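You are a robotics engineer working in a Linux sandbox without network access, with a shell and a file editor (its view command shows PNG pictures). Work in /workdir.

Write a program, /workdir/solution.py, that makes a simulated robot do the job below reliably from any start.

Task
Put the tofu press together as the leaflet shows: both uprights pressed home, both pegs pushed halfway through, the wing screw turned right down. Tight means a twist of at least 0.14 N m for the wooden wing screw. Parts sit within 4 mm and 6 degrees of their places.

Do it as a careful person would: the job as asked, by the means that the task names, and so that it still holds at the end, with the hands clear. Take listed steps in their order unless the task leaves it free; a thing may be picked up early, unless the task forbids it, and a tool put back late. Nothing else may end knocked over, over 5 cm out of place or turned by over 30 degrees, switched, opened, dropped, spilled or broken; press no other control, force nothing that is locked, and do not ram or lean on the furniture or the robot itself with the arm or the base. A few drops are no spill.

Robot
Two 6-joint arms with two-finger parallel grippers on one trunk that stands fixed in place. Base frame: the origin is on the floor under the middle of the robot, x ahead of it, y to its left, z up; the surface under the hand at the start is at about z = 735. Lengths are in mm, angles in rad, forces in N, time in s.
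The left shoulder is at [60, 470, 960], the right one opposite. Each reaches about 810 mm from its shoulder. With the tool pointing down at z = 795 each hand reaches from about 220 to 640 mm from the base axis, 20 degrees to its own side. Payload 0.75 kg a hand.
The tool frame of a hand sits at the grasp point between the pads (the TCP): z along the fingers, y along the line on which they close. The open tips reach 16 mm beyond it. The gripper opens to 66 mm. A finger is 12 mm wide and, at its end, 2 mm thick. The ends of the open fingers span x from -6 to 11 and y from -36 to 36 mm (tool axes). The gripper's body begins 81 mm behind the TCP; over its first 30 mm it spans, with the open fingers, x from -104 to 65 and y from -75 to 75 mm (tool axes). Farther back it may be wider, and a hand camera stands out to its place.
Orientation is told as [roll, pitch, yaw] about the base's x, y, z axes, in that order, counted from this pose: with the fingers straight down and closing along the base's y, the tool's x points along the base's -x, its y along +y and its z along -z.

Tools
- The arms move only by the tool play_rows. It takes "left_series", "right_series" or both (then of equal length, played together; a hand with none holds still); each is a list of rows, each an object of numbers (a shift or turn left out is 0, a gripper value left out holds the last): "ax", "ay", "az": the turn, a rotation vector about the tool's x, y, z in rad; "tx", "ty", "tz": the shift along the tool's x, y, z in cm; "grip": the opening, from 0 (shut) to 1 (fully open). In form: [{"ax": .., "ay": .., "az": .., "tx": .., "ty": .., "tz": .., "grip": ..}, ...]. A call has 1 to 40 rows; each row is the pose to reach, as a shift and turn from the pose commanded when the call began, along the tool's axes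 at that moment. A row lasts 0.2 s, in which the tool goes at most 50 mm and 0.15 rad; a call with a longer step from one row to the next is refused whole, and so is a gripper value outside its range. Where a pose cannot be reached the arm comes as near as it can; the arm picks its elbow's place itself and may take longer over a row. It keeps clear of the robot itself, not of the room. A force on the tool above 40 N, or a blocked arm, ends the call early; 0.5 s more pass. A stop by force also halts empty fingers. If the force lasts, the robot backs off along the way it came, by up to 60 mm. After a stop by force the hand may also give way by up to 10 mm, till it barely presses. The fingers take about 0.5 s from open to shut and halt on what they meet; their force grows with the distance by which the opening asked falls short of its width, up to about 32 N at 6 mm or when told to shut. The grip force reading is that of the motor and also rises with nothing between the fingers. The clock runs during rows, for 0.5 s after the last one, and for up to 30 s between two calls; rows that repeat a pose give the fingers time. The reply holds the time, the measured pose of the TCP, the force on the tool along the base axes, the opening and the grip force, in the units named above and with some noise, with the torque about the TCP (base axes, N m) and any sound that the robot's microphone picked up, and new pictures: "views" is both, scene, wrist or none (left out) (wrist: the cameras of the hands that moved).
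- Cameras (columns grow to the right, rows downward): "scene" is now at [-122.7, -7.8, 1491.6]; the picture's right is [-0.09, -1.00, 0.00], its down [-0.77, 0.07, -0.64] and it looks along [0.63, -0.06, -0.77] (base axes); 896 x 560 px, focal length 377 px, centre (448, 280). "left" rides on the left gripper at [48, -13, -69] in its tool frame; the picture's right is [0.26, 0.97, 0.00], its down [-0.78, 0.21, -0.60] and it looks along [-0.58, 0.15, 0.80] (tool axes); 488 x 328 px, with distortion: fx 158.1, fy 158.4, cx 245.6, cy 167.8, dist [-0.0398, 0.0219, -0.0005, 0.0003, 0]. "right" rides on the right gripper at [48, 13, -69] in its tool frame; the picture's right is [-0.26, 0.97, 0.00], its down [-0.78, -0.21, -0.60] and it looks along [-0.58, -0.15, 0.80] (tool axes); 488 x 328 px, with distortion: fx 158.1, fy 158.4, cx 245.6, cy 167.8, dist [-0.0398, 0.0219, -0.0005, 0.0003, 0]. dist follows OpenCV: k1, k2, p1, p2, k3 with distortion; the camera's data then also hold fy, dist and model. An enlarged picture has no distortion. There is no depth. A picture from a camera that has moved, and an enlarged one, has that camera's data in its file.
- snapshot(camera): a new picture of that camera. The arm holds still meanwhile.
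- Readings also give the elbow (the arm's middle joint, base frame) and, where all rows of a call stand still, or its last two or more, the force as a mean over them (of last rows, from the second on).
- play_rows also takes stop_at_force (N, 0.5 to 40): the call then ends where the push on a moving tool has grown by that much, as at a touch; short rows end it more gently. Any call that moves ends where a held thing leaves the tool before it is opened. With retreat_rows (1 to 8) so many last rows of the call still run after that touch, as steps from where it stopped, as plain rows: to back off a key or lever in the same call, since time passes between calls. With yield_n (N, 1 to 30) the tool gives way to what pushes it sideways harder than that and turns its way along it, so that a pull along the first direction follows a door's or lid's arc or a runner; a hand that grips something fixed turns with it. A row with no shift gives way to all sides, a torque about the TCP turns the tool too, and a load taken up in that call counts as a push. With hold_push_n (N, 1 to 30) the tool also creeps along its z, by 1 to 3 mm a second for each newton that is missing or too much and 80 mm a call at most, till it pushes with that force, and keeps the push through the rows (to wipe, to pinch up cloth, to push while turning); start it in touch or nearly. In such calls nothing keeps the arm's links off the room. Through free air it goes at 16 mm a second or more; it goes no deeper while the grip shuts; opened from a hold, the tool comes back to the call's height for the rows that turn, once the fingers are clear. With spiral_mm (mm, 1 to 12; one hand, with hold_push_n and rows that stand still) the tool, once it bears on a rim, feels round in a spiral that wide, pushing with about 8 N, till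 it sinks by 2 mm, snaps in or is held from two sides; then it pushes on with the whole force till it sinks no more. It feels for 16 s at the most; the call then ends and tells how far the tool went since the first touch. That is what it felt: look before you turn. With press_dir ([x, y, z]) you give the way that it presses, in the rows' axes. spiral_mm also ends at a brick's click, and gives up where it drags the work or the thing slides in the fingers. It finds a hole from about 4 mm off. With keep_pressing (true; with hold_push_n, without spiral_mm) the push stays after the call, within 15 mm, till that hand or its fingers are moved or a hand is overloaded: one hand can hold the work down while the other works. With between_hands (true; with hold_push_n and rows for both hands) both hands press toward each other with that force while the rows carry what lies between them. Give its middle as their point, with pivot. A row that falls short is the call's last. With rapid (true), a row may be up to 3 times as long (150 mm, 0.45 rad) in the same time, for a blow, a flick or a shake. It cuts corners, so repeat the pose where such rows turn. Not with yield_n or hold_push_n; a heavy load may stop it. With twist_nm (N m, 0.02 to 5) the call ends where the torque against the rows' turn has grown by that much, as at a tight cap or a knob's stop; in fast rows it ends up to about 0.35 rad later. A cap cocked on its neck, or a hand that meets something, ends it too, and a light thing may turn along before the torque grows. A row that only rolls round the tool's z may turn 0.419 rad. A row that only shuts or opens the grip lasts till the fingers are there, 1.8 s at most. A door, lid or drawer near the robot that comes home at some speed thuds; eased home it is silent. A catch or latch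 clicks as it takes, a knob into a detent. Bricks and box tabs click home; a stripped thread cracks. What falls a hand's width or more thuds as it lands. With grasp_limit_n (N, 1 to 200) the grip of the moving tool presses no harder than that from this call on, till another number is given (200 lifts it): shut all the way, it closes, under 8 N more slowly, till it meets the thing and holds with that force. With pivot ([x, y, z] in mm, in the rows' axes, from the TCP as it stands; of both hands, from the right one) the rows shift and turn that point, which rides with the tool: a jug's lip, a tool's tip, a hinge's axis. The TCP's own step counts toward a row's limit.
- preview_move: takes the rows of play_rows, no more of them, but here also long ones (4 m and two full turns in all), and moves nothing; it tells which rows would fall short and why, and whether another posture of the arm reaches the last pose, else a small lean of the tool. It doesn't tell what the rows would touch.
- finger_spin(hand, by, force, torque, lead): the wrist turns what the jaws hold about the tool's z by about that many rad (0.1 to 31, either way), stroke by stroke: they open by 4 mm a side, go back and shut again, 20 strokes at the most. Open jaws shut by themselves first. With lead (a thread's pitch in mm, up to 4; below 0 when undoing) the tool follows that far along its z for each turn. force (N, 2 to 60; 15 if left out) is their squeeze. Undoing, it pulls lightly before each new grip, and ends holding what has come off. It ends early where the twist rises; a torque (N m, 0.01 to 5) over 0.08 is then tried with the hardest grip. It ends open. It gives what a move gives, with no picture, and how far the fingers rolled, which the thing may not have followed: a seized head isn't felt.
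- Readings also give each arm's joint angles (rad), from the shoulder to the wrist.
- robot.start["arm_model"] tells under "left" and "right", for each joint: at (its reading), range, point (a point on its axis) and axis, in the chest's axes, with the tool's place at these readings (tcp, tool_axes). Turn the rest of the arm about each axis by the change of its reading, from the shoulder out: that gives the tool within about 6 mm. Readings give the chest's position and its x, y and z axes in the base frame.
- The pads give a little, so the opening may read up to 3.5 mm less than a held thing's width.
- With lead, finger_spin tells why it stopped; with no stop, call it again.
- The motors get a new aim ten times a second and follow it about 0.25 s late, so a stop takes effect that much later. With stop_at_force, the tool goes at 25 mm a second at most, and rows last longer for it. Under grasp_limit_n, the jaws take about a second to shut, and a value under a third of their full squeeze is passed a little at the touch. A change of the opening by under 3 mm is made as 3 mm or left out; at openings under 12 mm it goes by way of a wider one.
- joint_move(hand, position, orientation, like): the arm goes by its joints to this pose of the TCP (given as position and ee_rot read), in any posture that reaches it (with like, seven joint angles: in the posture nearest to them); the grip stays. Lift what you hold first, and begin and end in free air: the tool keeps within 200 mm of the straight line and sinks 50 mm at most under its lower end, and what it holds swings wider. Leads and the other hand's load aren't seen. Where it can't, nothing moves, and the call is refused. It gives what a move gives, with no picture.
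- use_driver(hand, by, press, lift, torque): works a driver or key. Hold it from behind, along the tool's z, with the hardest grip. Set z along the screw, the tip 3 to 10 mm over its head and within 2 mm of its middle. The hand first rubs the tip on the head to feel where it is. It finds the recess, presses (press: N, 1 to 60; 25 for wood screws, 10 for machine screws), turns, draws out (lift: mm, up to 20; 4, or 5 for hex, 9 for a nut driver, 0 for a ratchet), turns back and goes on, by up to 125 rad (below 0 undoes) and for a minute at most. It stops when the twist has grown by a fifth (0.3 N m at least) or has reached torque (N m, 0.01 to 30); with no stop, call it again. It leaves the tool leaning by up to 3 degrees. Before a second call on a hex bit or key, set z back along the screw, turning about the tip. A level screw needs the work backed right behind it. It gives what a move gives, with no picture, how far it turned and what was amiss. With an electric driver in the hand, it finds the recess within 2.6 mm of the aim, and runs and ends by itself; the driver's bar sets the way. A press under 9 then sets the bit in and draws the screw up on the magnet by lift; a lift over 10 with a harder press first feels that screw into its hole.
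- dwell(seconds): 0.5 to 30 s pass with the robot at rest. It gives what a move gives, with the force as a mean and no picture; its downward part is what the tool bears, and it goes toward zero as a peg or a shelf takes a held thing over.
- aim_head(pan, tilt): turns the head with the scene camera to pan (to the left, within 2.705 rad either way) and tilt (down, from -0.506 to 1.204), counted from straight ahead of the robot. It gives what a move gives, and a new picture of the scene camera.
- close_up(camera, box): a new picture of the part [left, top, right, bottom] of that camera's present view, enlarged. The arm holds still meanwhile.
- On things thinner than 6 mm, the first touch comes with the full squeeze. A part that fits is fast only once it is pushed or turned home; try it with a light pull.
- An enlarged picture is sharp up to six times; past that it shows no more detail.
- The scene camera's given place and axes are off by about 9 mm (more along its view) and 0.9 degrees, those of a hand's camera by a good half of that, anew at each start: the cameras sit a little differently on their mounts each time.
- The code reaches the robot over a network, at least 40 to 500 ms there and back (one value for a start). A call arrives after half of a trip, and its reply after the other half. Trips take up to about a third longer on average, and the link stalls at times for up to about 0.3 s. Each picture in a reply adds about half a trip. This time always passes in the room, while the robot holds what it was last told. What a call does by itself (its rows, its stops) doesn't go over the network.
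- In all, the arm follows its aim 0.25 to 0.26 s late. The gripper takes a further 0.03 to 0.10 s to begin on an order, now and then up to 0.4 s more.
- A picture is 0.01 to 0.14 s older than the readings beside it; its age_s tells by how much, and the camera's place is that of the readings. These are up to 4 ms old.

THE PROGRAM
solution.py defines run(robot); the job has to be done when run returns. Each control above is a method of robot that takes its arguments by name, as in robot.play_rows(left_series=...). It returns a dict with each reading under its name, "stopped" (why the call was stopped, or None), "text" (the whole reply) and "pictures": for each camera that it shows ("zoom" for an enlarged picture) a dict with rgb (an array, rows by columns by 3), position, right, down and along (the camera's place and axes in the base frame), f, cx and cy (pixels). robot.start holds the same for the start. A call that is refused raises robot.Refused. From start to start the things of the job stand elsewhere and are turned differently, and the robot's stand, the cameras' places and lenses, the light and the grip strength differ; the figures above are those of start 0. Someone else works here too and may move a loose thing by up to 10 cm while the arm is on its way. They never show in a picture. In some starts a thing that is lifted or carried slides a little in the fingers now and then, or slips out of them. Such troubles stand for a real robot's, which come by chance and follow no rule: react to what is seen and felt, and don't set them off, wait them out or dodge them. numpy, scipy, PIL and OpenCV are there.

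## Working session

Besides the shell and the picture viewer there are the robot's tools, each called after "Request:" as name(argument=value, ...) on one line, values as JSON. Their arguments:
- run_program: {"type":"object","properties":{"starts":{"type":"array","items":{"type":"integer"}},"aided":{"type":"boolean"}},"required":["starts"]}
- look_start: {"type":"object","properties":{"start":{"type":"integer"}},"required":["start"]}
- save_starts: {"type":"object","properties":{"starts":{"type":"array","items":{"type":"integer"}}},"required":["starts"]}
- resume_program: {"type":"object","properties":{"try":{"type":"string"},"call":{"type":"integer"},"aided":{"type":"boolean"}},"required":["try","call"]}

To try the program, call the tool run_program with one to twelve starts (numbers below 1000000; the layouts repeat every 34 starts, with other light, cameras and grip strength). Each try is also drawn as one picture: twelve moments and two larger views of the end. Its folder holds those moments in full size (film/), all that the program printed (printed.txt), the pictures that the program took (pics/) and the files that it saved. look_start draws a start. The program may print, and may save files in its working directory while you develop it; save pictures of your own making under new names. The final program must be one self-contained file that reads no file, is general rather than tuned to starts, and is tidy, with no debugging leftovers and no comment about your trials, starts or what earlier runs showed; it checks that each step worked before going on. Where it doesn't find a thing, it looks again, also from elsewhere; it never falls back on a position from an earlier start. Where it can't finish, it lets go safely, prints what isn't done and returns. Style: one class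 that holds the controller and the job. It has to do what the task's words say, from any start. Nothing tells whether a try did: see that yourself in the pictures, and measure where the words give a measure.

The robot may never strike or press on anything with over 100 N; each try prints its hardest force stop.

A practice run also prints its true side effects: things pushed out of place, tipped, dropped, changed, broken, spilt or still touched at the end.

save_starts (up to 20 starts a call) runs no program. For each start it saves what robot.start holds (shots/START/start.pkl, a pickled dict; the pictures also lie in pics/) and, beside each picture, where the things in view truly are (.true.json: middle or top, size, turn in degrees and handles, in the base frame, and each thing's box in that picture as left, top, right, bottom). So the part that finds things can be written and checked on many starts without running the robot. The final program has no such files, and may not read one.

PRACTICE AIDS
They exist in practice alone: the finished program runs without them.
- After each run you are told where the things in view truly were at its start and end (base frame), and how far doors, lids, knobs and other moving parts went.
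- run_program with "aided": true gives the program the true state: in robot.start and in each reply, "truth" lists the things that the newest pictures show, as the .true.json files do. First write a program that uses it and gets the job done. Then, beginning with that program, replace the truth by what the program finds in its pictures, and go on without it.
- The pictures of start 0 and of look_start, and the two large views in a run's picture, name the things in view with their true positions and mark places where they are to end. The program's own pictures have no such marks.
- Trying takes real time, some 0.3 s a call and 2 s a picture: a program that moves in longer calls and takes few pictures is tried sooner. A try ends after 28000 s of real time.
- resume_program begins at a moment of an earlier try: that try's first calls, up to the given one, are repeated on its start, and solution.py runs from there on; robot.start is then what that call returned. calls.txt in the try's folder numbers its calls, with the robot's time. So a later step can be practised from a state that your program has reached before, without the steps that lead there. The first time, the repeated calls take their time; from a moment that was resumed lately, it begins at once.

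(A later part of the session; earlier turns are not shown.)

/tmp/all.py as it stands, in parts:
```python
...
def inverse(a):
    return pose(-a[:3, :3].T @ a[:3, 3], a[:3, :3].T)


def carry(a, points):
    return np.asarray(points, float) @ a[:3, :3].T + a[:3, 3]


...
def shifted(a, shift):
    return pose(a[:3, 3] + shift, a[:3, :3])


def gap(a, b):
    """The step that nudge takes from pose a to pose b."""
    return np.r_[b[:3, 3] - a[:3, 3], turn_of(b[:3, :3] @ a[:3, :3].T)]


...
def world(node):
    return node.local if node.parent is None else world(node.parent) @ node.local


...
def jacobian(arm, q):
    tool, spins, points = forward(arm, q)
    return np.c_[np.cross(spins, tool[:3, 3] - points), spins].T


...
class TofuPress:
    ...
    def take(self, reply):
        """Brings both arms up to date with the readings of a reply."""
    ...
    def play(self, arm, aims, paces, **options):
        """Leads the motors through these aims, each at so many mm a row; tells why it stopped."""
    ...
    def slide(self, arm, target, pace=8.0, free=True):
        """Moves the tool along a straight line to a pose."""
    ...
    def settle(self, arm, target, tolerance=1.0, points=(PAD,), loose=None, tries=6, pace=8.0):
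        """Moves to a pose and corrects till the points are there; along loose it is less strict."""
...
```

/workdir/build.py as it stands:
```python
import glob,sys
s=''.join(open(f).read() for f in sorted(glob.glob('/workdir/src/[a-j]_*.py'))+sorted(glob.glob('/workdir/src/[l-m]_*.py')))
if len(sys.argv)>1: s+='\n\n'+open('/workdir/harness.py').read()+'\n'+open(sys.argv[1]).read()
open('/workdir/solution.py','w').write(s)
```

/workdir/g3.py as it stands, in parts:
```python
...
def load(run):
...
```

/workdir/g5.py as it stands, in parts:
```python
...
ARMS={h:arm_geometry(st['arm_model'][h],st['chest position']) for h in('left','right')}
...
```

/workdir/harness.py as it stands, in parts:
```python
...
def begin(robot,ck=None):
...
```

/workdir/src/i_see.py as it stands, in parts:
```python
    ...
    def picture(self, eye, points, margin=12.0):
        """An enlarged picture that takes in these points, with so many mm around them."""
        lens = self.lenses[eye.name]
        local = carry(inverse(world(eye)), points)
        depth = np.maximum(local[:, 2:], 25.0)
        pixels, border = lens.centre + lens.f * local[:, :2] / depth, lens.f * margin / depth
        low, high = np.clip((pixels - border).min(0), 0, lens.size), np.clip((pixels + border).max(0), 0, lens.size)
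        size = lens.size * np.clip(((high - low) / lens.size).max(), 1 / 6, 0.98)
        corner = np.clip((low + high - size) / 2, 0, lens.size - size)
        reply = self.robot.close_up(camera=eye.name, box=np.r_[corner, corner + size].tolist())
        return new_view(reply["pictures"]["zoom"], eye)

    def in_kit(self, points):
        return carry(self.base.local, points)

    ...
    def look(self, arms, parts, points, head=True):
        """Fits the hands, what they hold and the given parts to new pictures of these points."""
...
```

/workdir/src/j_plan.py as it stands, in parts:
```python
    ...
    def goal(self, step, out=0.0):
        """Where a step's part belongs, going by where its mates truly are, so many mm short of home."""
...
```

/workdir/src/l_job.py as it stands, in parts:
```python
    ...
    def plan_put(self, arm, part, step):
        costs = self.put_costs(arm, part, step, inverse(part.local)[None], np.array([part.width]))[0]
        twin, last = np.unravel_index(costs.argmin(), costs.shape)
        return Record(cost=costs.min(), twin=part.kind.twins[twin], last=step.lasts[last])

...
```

View /workdir/m.png

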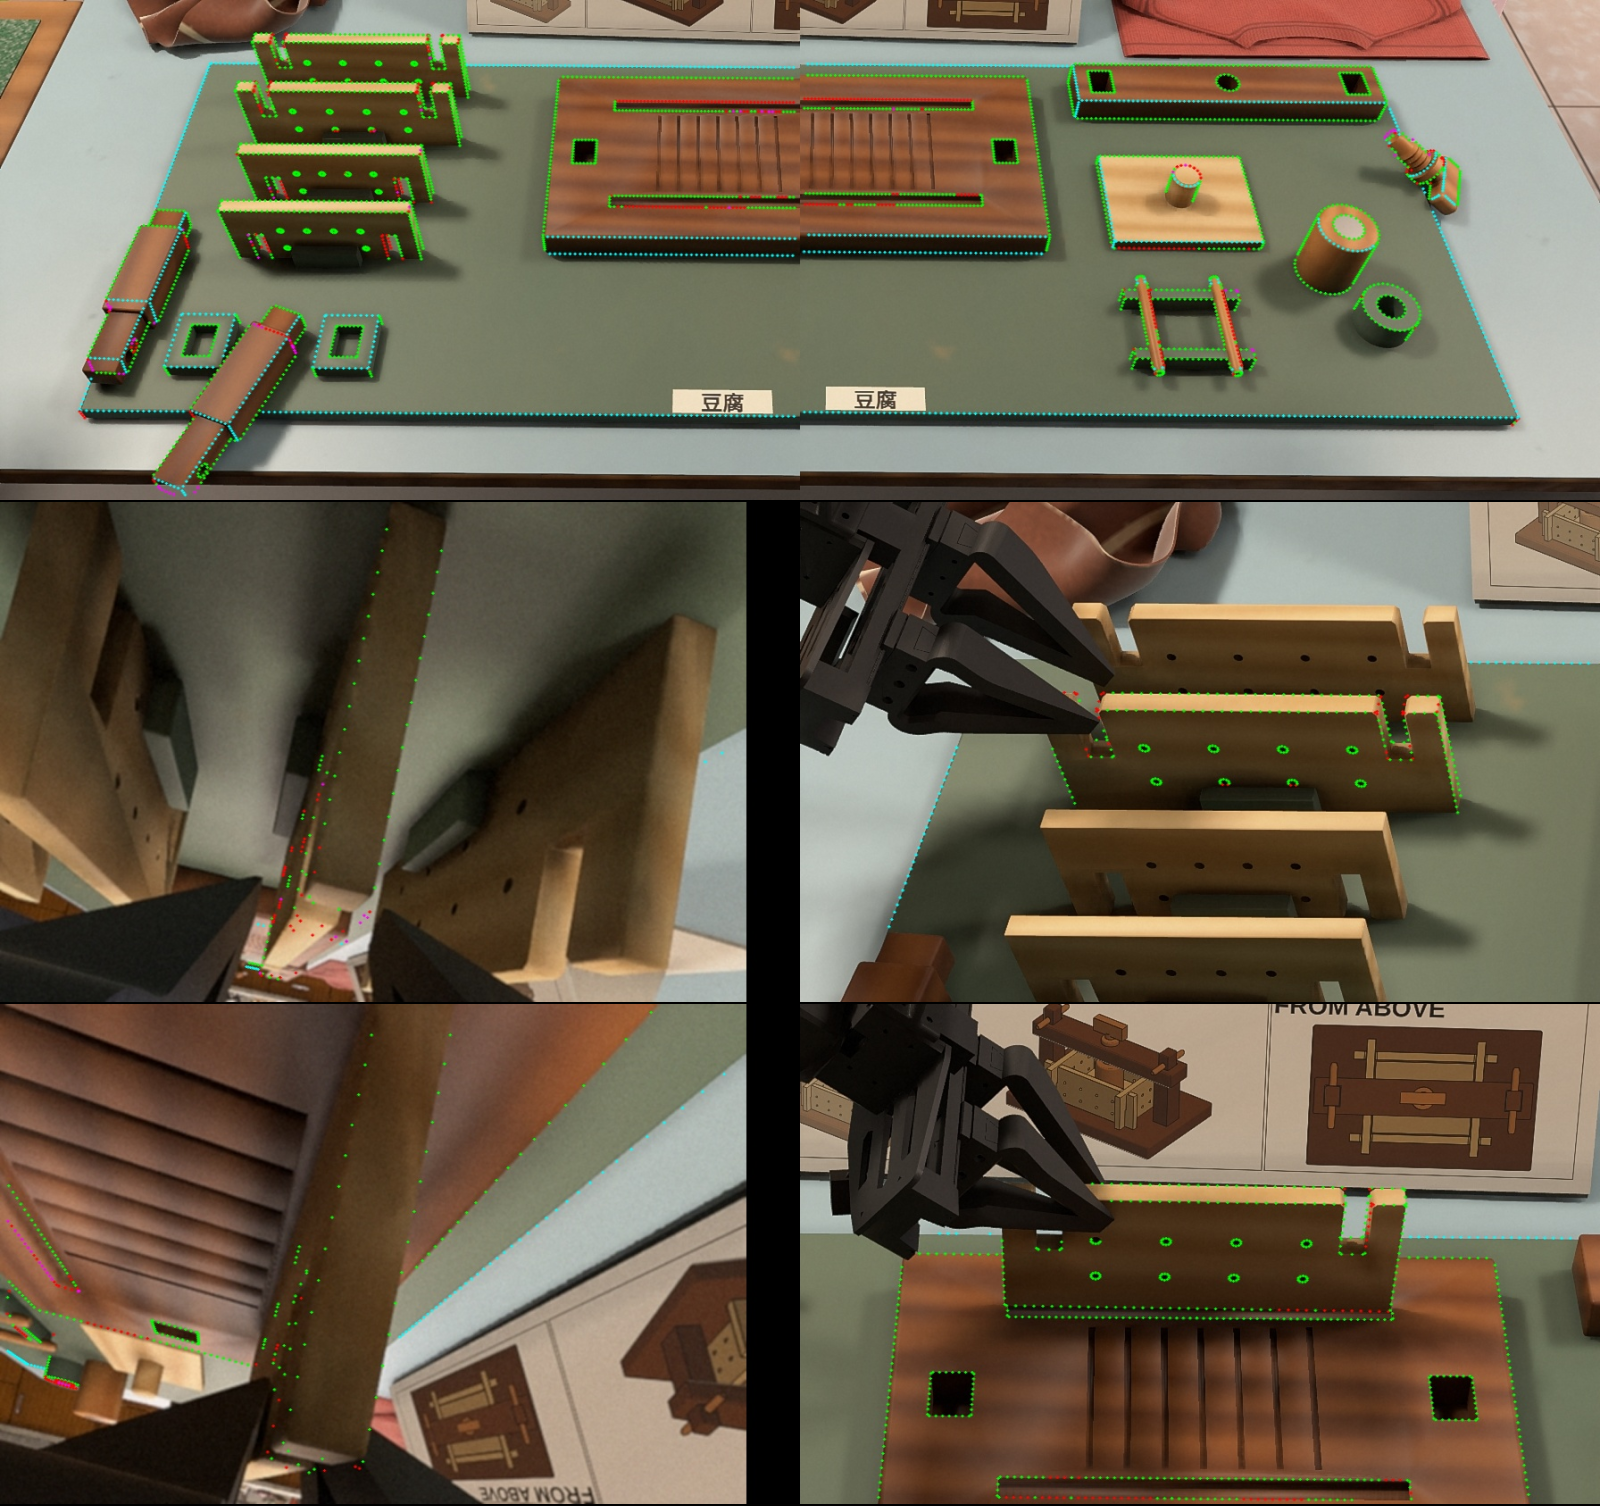

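```bash
cd /workdir; python3 - <<'E'
s=open('src/i_see.py').read()
s=s.replace("""        depth = np.maximum(local[:, 2:], 25.0)
""","""        depth = np.maximum(local[:, 2:], 0.3 * np.linalg.norm(local, axis=1, keepdims=True))
""")
open('src/i_see.py','w').write(s)
E
cat > x2.py <<'E'
def run(robot):
    c=begin(robot,'011_start18/ck_57.pkl');st=c.steps[0];arm=c.arms[0];part=arm.held;put=c.plan_put(arm,part,st)
    at=lambda out,d=np.zeros(3):shifted(c.goal(st,out),d)@put.twin@inverse(part.local)
    pts=c.in_kit([(x,y,0) for x in(0,85) for y in(-110,0,110)]+[(50,0,70)])
    ends=np.array([(0,-85,-33),(0,85,-33)])
    def rep(t):
        e=carry(world(part),ends)-carry(c.goal(st)@put.twin,ends);print(f'{t:8s}',c.robot.n,e.ravel(),'lean',(gap(c.goal(st)@put.twin,world(part))*U)[4].round(1),arm.force,((arm.q-arm.aim)*1e3).round())
    for trial in range(4):
        c.look([arm],[],pts)
        for i in range(8):
            c.slide(arm,at(9));rep('hover')
            e=carry(world(part),ends)-carry(c.goal(st)@put.twin,ends)
            if np.abs(e[:,:2]).max()<.35: break
        for out in(6,3,0,-3):
            c.slide(arm,at(out),4,free=False);rep(f'down{out}')
        c.look([arm],[],pts);rep('seen')
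        c.slide(arm,at(14),free=False);rep('up');c.slide(arm,at(14));rep('up')
    pickle.dump(c.log,open('log.pkl','wb'))
E
python3 build.py x2.py
```

```text
(no output)
```

Request:
resume_program(try="011_start18", call=57)

```text
start 18: the program ran to its end; ended at 224 s after 54 calls; force stops 0; side effects: tp long2 is still touched; picture: runs/012_start18/film.png
truly, at the start (base frame, mm): long mould side middle [575.0, 270.0, 780.0], turned -90.0 degrees; short mould side middle [460.0, 270.0, 777.0], turned -90.0 degrees; locking peg middle [335.0, -230.0, 761.0], turned -90.0 degrees; long mould side middle [520.0, 270.0, 780.0], turned -90.0 degrees; short mould side middle [405.0, 270.0, 777.0], turned -90.0 degrees; locking peg middle [335.0, -285.0, 761.0], turned -90.0 degrees; pressing plate middle [455.0, -275.0, 766.0], turned -90.0 degrees; pressure block middle [393.0, -377.0, 775.0], turned 17.0 degrees; press beam middle [568.0, -335.0, 759.0], turned -90.0 degrees; press upright middle [359.0, 400.0, 760.0], turned 174.0 degrees; press upright middle [274.0, 309.0, 760.0], turned 170.0 degrees; wooden wing screw middle [485.0, -479.0, 762.0], turned -24.0 degrees; tofu press board middle [440.0, -30.0, 753.0], turned -90.0 degrees; tofu press base middle [490.0, -30.0, 759.0], turned -90.0 degrees; tofu press leaflet middle [749.0, -16.0, 868.0], turned -92.0 degrees
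truly, at the end (base frame, mm): long mould side middle [575.0, 270.0, 780.0], turned -90.0 degrees; short mould side middle [460.0, 270.0, 777.0], turned -90.0 degrees; locking peg middle [335.0, -230.0, 761.0], turned -90.0 degrees; long mould side middle [541.0, -30.0, 813.0], turned -90.0 degrees; short mould side middle [405.0, 270.0, 777.0], turned -90.0 degrees; locking peg middle [335.0, -285.0, 761.0], turned -90.0 degrees; pressing plate middle [455.0, -275.0, 766.0], turned -90.0 degrees; pressure block middle [393.0, -377.0, 775.0], turned 17.0 degrees; press beam middle [568.0, -335.0, 759.0], turned -90.0 degrees; press upright middle [359.0, 400.0, 760.0], turned 175.0 degrees; press upright middle [274.0, 309.0, 760.0], turned 170.0 degrees; wooden wing screw middle [485.0, -479.0, 762.0], turned -24.0 degrees; tofu press base middle [490.0, -30.0, 759.0], turned -90.0 degrees; tofu press board middle [440.0, -30.0, 753.0], turned -90.0 degrees; tofu press leaflet middle [749.0, -16.0, 868.0], turned -92.0 degrees; tea cloth middle [713.0, 405.0, 754.0], its own corners [[748.0, 460.0, 736.0], [735.0, 341.0, 736.0], [698.0, 419.0, 776.0], [701.0, 518.0, 736.0]], 24% lying open
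5 -0.12  0.12  0.15  0.09 -0.1 ] 0.86
seen     87 [ 0.27 -0.28  0.76  0.14 -0.28  0.32] lean 0.2 [0.9 0.4 4.1] [-1.  7. 10. -0.  1.  1.]
up       88 [-1.51  1.06 14.24 -0.95  1.06 14.42] lean 0.2 [ 17.4 -11.3  -7.4] [-1. 43.  6. -7.  4. -0.]
up       89 [-0.09  0.59 14.84 -0.56  0.59 14.48] lean 0.1 [-3.3  2.2 -0.1] [-1. 18. 15. -3. -2. -2.]
  look 91 base 0.87 tool [ 0.32 -0.14  0.19 -0.04  0.03 -0.02] long side [ 0.01  0.04  0.1   0.06  0.08 -0.03] 0.89
hover    92 [-0.33 -0.11 10.4  -0.11 -0.11  9.75] lean 0.1 [-6.3  4.5  0.6] [-2. 19.  9. -5.  3. -0.]
down6    93 [ 1.   -0.09  8.73  0.99 -0.09  8.  ] lean -0.2 [-1.7  1.6  2.6] [-2.  6.  9. -1.  2. -3.]
down3    94 [ 0.64 -0.25  4.76  0.43 -0.24  4.7 ] lean -0.2 [0.1 0.5 2.9] [-1.  6. 11. -7. -1.  2.]
down0    95 [ 0.06 -0.21  0.45  0.26 -0.21  0.54] lean -0.1 [-8.7  5.9  3.3] [  1.   9.   9. -10.   1.   2.]
down-3   96 [ 0.34 -1.31  1.19  0.42 -1.32  0.03] lean -0.1 [1.6 0.7 4.5] [ 1.  5.  6. -2.  2. -2.]
  look 98 base 0.86 tool [-0.12  0.26  0.07  0.09  0.   -0.02] long side [ 0.18 -0.16 -0.01  0.17  0.16 -0.06] 0.87
seen     98 [-0.23 -0.74  0.68  0.2  -0.74  0.25] lean 0.0 [1.6 0.7 4.5] [ 1.  5.  6. -2.  2. -2.]
up       99 [-0.34  0.29 12.83 -0.06  0.29 13.25] lean 0.2 [11.8 -7.6 -7.9] [-0. 47. -0. -9.  3.  4.]
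up       100 [-0.21 -0.61 13.21 -0.19 -0.61 12.66] lean 0.1 [15.  -9.4 -5. ] [-0. 36.  7. -2.  0. -4.]
  look 102 base 0.87 tool [-0.1  -0.09  0.06 -0.07  0.01  0.  ] long side [ 0.08  0.05  0.08 -0.04  0.09  0.1 ] 0.90
hover    103 [-0.09 -0.12  9.12  0.13 -0.12  9.54] lean 0.0 [-2.8  0.8 -0.8] [  1.  22.   3. -11.   4.   7.]
down6    104 [-0.21  0.33  6.75 -0.47  0.33  7.13] lean 0.1 [-5.8  4.   2.2] [  1.   8.   6. -10.   4.   9.]
down3    105 [-0.88 -0.14  4.23 -0.39 -0.15  4.18] lean 0.0 [-6.5  4.6  3.8] [ 1.  9.  9. -7.  6.  3.]
down0    106 [-0.76 -0.12  0.38 -0.37 -0.13  0.28] lean -0.0 [-4.6  2.3  3.6] [ 1. 10.  9. -5.  3. -1.]
down-3   107 [ 0.12 -0.57  0.36  0.18 -0.57  0.12] lean 0.1 [-14.    8.2   5.4] [  1.   8.   7. -10.   8.  10.]
  look 109 base 0.86 tool [ 0.05 -0.01  0.24  0.02 -0.01  0.03] long side [ 0.03  0.01  0.05  0.09  0.05 -0.13] 0.86
seen     109 [ 0.19 -0.54  0.43  0.12 -0.54  0.39] lean 0.2 [-14.    8.2   5.4] [  1.   8.   7. -10.   8.  10.]
up       110 [ 1.16 -0.57 15.68  1.39 -0.57 15.86] lean -0.3 [ 17.  -11.5  -7.7] [  1.  46.  -2. -10.  -0.   3.]
up       111 [ 0.4  -0.7  15.77  1.33 -0.71 15.83] lean -0.5 [ 9.7 -6.8 -3.9] [  2.  29.   1. -11.   3.  -1.]
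```

```bash
cd /workdir; head -32 runs/012_start18/printed.txt | cut -c1-120
```

```text
  look 59 base 0.85 tool [0.26 0.01 0.58 0.03 0.1  0.03] long side [-0.28  0.19 -0.07 -0.12  0.12  0.  ] 0.88
hover    60 [-1.25  0.72 10.42 -1.02  0.72 11.28] lean 0.2 [-9.4  5.8  0.6] [  2.  16.   7. -15.   5.  12.]
hover    61 [-0.12 -0.84  8.46 -0.15 -0.84  8.08] lean -0.1 [ 1.1 -0.3  0.4] [ 2. 20. 10. -4. -1. -0.]
hover    62 [-1.26  0.05  7.79 -0.6   0.04  8.32] lean 0.0 [ 1.7 -0.5 -4.1] [ 2. 33.  6. -8.  1.  2.]
hover    63 [0.37 0.26 7.38 0.37 0.26 7.88] lean -0.3 [-3.1  1.8 -3.2] [  3.  33.   9. -10.  -4.   0.]
hover    64 [ 0.61 -0.1   8.66  0.4  -0.1   8.69] lean -0.1 [ 2.2 -2.1 -2. ] [ 2. 28. 10. -9. -4.  0.]
hover    65 [-0.27 -0.39  9.16 -0.13 -0.39  9.2 ] lean -0.1 [ 2.9 -2.7 -2.7] [ 2. 28.  9. -8. -4.  1.]
hover    66 [-1.14  0.43  7.96 -1.    0.43  8.38] lean 0.1 [-9.7  4.8  0.3] [ 3. 23. 13. -9. -3.  2.]
hover    67 [ 0.08 -0.33 10.75  0.41 -0.33 10.87] lean 0.1 [-1.9  1.7  0.8] [  2.  22.   1. -14.   4.  10.]
down6    68 [-2.85 -0.68  7.43 -1.56 -0.69  6.84] lean 0.1 [ 1.3 -0.6  2.6] [ 1.  9.  6. -5.  6. -4.]
down3    69 [-0.98 -1.17  7.39 -0.89 -1.17  6.34] lean 0.3 [-5.2  4.3  4.9] [ 1.  6.  6. -2.  5.  5.]
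down0    70 [-0.08  0.36  2.19  0.51  0.36  1.87] lean -0.1 [0.6 0.5 2.8] [-0.  8.  4. -6.  4.  0.]
down-3   71 [ 0.69 -0.28  1.44  0.85 -0.28  0.57] lean -0.2 [1.6 0.  4.7] [-2.  4.  6. -6.  1. -1.]
  look 73 base 0.86 tool [-0.63  0.34  0.42  0.31  0.09  0.03] long side [ 0.44 -0.32  0.33  0.15 -0.12  0.  ] 0.85
seen     73 [-0.53  0.36  0.74 -0.1   0.36  0.46] lean -0.0 [1.6 0.  4.7] [-2.  4.  6. -6.  1. -1.]
up       74 [-1.31  1.01  9.47 -0.95  1.01  9.93] lean 0.4 [ 3.2 -2.7 -7.5] [-1. 50.  5. -6.  1.  0.]
up       75 [-1.03  0.46 13.06 -0.3   0.45 13.12] lean 0.1 [15.  -9.1 -5.4] [-1. 35.  3. -7.  4. -1.]
  look 77 base 0.87 tool [ 0.35 -0.33  0.3   0.01 -0.01  0.07] long side [-0.    0.17  0.31 -0.15 -0.13  0.13] 0.89
hover    78 [-0.27  0.67  6.23 -0.63  0.67  6.7 ] lean 0.3 [ 4.8 -2.1 -1.9] [  0.  24.   5. -11.   0.   5.]
hover    79 [-0.44  0.31  8.62 -0.39  0.31  8.71] lean 0.1 [-3.5  1.3 -3.9] [ 1. 35.  7. -9. -1.  3.]
hover    80 [-0.46 -0.04  9.45  0.11 -0.04  9.13] lean -0.1 [-4.6  1.8 -0.9] [ 0. 26.  6. -5.  1. -5.]
hover    81 [-0.17 -0.25 10.02  0.17 -0.26  9.71] lean -0.2 [-2.7  1.  -1.6] [ 0. 26.  8. -4. -1. -5.]
down6    82 [-0.24 -0.08  5.77 -0.27 -0.08  5.66] lean 0.1 [-6.6  3.4  2.1] [ 1. 14.  7. -8.  2.  2.]
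down3    83 [-0.79 -0.77  5.8  -0.22 -0.78  4.94] lean 0.0 [0.2 0.  3.9] [ 0. 11.  4. -5.  5. -1.]
down0    84 [-1.14 -0.44  2.67 -0.58 -0.45  1.74] lean 0.0 [-2.4  2.   3.6] [-0.  9.  8.  0.  4. -4.]
down-3   85 [ 0.68 -0.46  0.9   0.17 -0.46  0.02] lean 0.1 [0.9 0.4 4.1] [-1.  7. 10. -0.  1.  1.]
  look 87 base 0.86 tool [ 0.06  0.07  0.32  0.06 -0.02 -0.08] long side [ 0.15 -0.12  0.12  0.15  0.09 -0.1 ] 0.86
seen     87 [ 0.27 -0.28  0.76  0.14 -0.28  0.32] lean 0.2 [0.9 0.4 4.1] [-1.  7. 10. -0.  1.  1.]
up       88 [-1.51  1.06 14.24 -0.95  1.06 14.42] lean 0.2 [ 17.4 -11.3  -7.4] [-1. 43.  6. -7.  4. -0.]
up       89 [-0.09  0.59 14.84 -0.56  0.59 14.48] lean 0.1 [-3.3  2.2 -0.1] [-1. 18. 15. -3. -2. -2.]
  look 91 base 0.87 tool [ 0.32 -0.14  0.19 -0.04  0.03 -0.02] long side [ 0.01  0.04  0.1   0.06  0.08 -0.03] 0.89
hover    92 [-0.33 -0.11 10.4  -0.11 -0.11  9.75] lean 0.1 [-6.3  4.5  0.6] [-2. 19.  9. -5.  3. -0.]
```

```bash
cd /workdir; cat > x2.py <<'E'
def run(robot):
    c=begin(robot,'011_start18/ck_57.pkl');st=c.steps[0];arm=c.arms[0];part=arm.held;put=c.plan_put(arm,part,st)
    at=lambda out,d=np.zeros(3):shifted(c.goal(st,out),d)@put.twin@inverse(part.local)
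    pts=c.in_kit([(x,y,0) for x in(0,85) for y in(-110,0,110)]+[(50,0,70)])
    ends=np.array([(0,-85,-33),(0,85,-33)])
    def rep(t):
        e=carry(world(part),ends)-carry(c.goal(st)@put.twin,ends);print(f'{t:8s}',c.robot.n,e.ravel(),arm.force,((arm.q-arm.aim)*1e3).round());return e[:,2].mean()
    c.look([arm],[],pts);c.settle(arm,at(9),.5);out=9
    for i in range(12):
        c.slide(arm,at(max(out-3.5,-2)),4,free=False);out=rep('feed')
        if out<1.2: break
    q0=arm.q.copy();a0=arm.aim.copy();J=jacobian(arm,q0);K=np.array([43,265,227,10.4,37,10.4])*1e3;L=[]
    for W in([0,0,-5,0,0,0],[0,0,-10,0,0,0],[0,0,-10,0,0,200],[0,0,-10,0,0,-200],[0,4,-10,0,0,0],[0,-4,-10,0,0,0],[0,0,-10,200,0,0],[0,0,-10,-200,0,0],[0,0,-10,0,80,0],[0,0,-10,0,-80,0],[0,0,-18,0,0,0],[0,0,-3,0,0,0]):
        c.play(arm,[a0+J.T@W/K]*4,6);c.take(c.robot.dwell(seconds=1));print(W,end=' ');rep('');L.append((arm.q.copy(),arm.aim.copy(),arm.force,arm.torque,W))
        if W[2]==-18 or W[2]==-3: arm.doubt[9:,9:]+=c.LOCAL_DOUBT*4;c.look([arm],[],pts)
    pickle.dump(L,open('log.pkl','wb'))
E
python3 build.py x2.py
```

```text
(no output)
```

Request:
resume_program(try="011_start18", call=57)

```text
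start 18: the program ran to its end; ended at 218 s after 39 calls; force stops 0; side effects: tp long2 is still touched; picture: runs/013_start18/film.png
truly, at the start (base frame, mm): long mould side middle [575.0, 270.0, 780.0], turned -90.0 degrees; short mould side middle [460.0, 270.0, 777.0], turned -90.0 degrees; locking peg middle [335.0, -230.0, 761.0], turned -90.0 degrees; long mould side middle [520.0, 270.0, 780.0], turned -90.0 degrees; short mould side middle [405.0, 270.0, 777.0], turned -90.0 degrees; locking peg middle [335.0, -285.0, 761.0], turned -90.0 degrees; pressing plate middle [455.0, -275.0, 766.0], turned -90.0 degrees; pressure block middle [393.0, -377.0, 775.0], turned 17.0 degrees; press beam middle [568.0, -335.0, 759.0], turned -90.0 degrees; press upright middle [359.0, 400.0, 760.0], turned 174.0 degrees; press upright middle [274.0, 309.0, 760.0], turned 170.0 degrees; wooden wing screw middle [485.0, -479.0, 762.0], turned -24.0 degrees; tofu press board middle [440.0, -30.0, 753.0], turned -90.0 degrees; tofu press base middle [490.0, -30.0, 759.0], turned -90.0 degrees; tofu press leaflet middle [749.0, -16.0, 868.0], turned -92.0 degrees
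truly, at the end (base frame, mm): long mould side middle [575.0, 270.0, 780.0], turned -90.0 degrees; short mould side middle [460.0, 270.0, 777.0], turned -90.0 degrees; locking peg middle [335.0, -230.0, 761.0], turned -90.0 degrees; long mould side middle [539.0, -28.0, 798.0], turned -90.0 degrees; short mould side middle [405.0, 270.0, 777.0], turned -90.0 degrees; locking peg middle [335.0, -285.0, 761.0], turned -90.0 degrees; pressing plate middle [455.0, -275.0, 766.0], turned -90.0 degrees; pressure block middle [393.0, -377.0, 775.0], turned 17.0 degrees; press beam middle [568.0, -335.0, 759.0], turned -90.0 degrees; press upright middle [359.0, 400.0, 760.0], turned 175.0 degrees; press upright middle [274.0, 309.0, 760.0], turned 170.0 degrees; wooden wing screw middle [485.0, -479.0, 762.0], turned -23.0 degrees; tofu press base middle [490.0, -28.0, 759.0], turned -90.0 degrees; tofu press board middle [440.0, -30.0, 753.0], turned -90.0 degrees; tofu press leaflet middle [749.0, -16.0, 868.0], turned -92.0 degrees; tea cloth middle [713.0, 405.0, 754.0], its own corners [[748.0, 460.0, 736.0], [735.0, 341.0, 736.0], [698.0, 419.0, 776.0], [701.0, 518.0, 736.0]], 24% lying open
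  look 59 base 0.86 tool [0.25 0.03 0.54 0.03 0.09 0.03] long side [-0.24  0.17 -0.02 -0.09  0.11 -0.01] 0.88
feed     66 [ 0.08 -0.24  5.88  0.35 -0.25  5.46] [-2.8  2.9  2.9] [ 1.  8. 10. -5.  1. -5.]
feed     67 [0.54 0.23 3.59 0.39 0.23 3.52] [ 0.7 -0.5  4.3] [ 2.  3. 17. -3. -6. -6.]
feed     68 [-0.08  0.29  1.01 -0.11  0.29  1.28] [-2.   0.5  3. ] [ 2.  4. 14. -9. -4. -1.]
[0, 0, -5, 0, 0, 0]          70 [-0.11  1.19 -1.55  1.03  1.17  0.76] [ 4.6 -4.5  9.7] [ 4. -6. -2. 27. -3.  5.]
[0, 0, -10, 0, 0, 0]          72 [-2.96  3.12 -5.52  1.45  2.9   1.48] [ 1.5 -3.6 17. ] [ 11. -24. -12.  42.  -4.   8.]
[0, 0, -10, 0, 0, 200]          74 [-2.49  3.24 -5.64  1.13  3.04  1.49] [-7.3  0.9 17.2] [ 16. -25. -10.  34.  -2.   1.]
[0, 0, -10, 0, 0, -200]          76 [-3.18  3.34 -6.08  1.97  3.07  1.47] [ 7.2 -5.5 16.6] [  7. -25. -11.  46. -10.  15.]
[0, 4, -10, 0, 0, 0]          78 [-3.45  6.26 -9.48  2.27  5.77  1.78] [-6.  -5.5 18.2] [ 59. -28. -20.  43.  -1.  24.]
[0, -4, -10, 0, 0, 0]          80 [-1.85  2.68 -5.69  1.27  2.54  0.22] [ 3.8  2.5 16.2] [-35. -19.  -9.  17.  -6.   9.]
[0, 0, -10, 200, 0, 0]          82 [-2.98  4.54 -8.83  2.29  4.18  0.49] [ 4.3 -4.1 17.5] [ 13. -22. -18.  39.  -3.  14.]
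[0, 0, -10, -200, 0, 0]          84 [-2.2   4.36 -7.24  1.8   4.14  0.15] [ 5.6 -5.3 15.4] [  9. -23.  -9.  28.  -5.   6.]
[0, 0, -10, 0, 80, 0]          86 [-2.38  4.46 -7.24  1.59  4.23  0.15] [ 7.8 -7.9 16.5] [  9. -24.  -8.  40.  -7.   0.]
[0, 0, -10, 0, -80, 0]          88 [-2.42  4.86 -8.01  1.75  4.58  0.29] [ 3.7 -3.  16.5] [ 10. -23. -12.  38.  -2.  19.]
[0, 0, -18, 0, 0, 0]          90 [ -6.29  12.66 -26.68   3.42  11.29  -7.84] [ 4.  -6.9 21.7] [ 21. -38. -27.  47. -12.  11.]
  look 92 base 0.86 tool [-1.49 -3.3   2.    0.27 -0.22  0.05] long side [-0.11 -0.11  0.17  0.05  0.01  0.02] 0.33
[0, 0, -3, 0, 0, 0]          94 [ -3.55   6.18 -16.58  -1.29   5.99  -8.98] [-12.7   7.2   3.9] [ -1.  12.   6. -15.   2.   4.]
  look 96 base 0.87 tool [ 0.28 -1.76 -0.47 -0.03  0.01 -0.03] long side [-0.2  -0.34  0.28 -0.42  0.07 -0.25] 0.37
```

```bash
cd /workdir; cat > an5.py <<'E'
from g5 import *
L=pickle.load(open(sys.argv[1],'rb'));arm=ARMS['left']
T=np.array([jacobian(arm,l[0]).T@np.r_[l[2],l[3]*1e3] for l in L])/1e3;D=np.array([l[0]-l[1] for l in L])
for j in range(6):
    p=np.polyfit(D[:,j],T[:,j],1);print(j,p,np.std(T[:,j]-np.polyval(p,D[:,j])),np.ptp(D[:,j]))
for l in L: print(l[4],l[2],l[3])
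E
python3 an5.py runs/013_start18/log.pkl
```

```text
0 [77.71 -0.17] 0.9701537704052384 0.09412024285671894
1 [282.07  -4.66] 0.6572955534590353 0.05017468535216596
2 [287.71  -3.19] 1.839710744192576 0.03237589527238138
3 [57.06  0.47] 0.21722461469072246 0.06148802361638139
4 [248.31   0.5 ] 0.6456960575545259 0.014443555247795725
5 [16.34  0.06] 0.10320893621835842 0.023932617173222814
[0, 0, -5, 0, 0, 0] [ 4.6 -4.5  9.7] [-0.35  0.17 -0.01]
[0, 0, -10, 0, 0, 0] [ 1.5 -3.6 17. ] [-0.44  0.17  0.34]
[0, 0, -10, 0, 0, 200] [-7.3  0.9 17.2] [-0.15 -0.14  0.38]
[0, 0, -10, 0, 0, -200] [ 7.2 -5.5 16.6] [-0.27  0.22  0.26]
[0, 4, -10, 0, 0, 0] [-6.  -5.5 18.2] [-0.52  0.15  0.41]
[0, -4, -10, 0, 0, 0] [ 3.8  2.5 16.2] [ 0.03  0.19 -0.14]
[0, 0, -10, 200, 0, 0] [ 4.3 -4.1 17.5] [-0.41  0.3   0.15]
[0, 0, -10, -200, 0, 0] [ 5.6 -5.3 15.4] [-0.03  0.13 -0.03]
[0, 0, -10, 0, 80, 0] [ 7.8 -7.9 16.5] [-0.07  0.21 -0.1 ]
[0, 0, -10, 0, -80, 0] [ 3.7 -3.  16.5] [-0.37  0.39  0.06]
[0, 0, -18, 0, 0, 0] [ 4.  -6.9 21.7] [-0.5   0.04  0.43]
[0, 0, -3, 0, 0, 0] [-12.7   7.2   3.9] [ 0.13 -0.28  0.21]
```

```bash
cd /workdir; ls; wc -l src/*.py
```

```text
an1.py
an2.py
an3.py
an4.py
an5.py
build.py
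cal_008_start1.pkl
cal_008_start18.pkl
dev.py
fing.pkl
g1.py
g10.py
g2.py
g3.py
g4.py
g5.py
g6.py
g7.py
g8.py
g9.py
harness.py
k0.py
kin0.py
m.png
mont.py
offplan.py
pics
plot.py
runs
shots
solution.py
src
start0
tab.py
tab.txt
tab2.py
v.py
x1.py
x2.py
   70 src/a_math.py
   99 src/b_shape.py
  182 src/c_parts.py
  274 src/d_vision.py
   72 src/e_arm.py
  111 src/f_plan.py
   48 src/g_find.py
  229 src/h_arm.py
  216 src/i_see.py
  170 src/j_plan.py
   90 src/l_job.py
 1561 total
```

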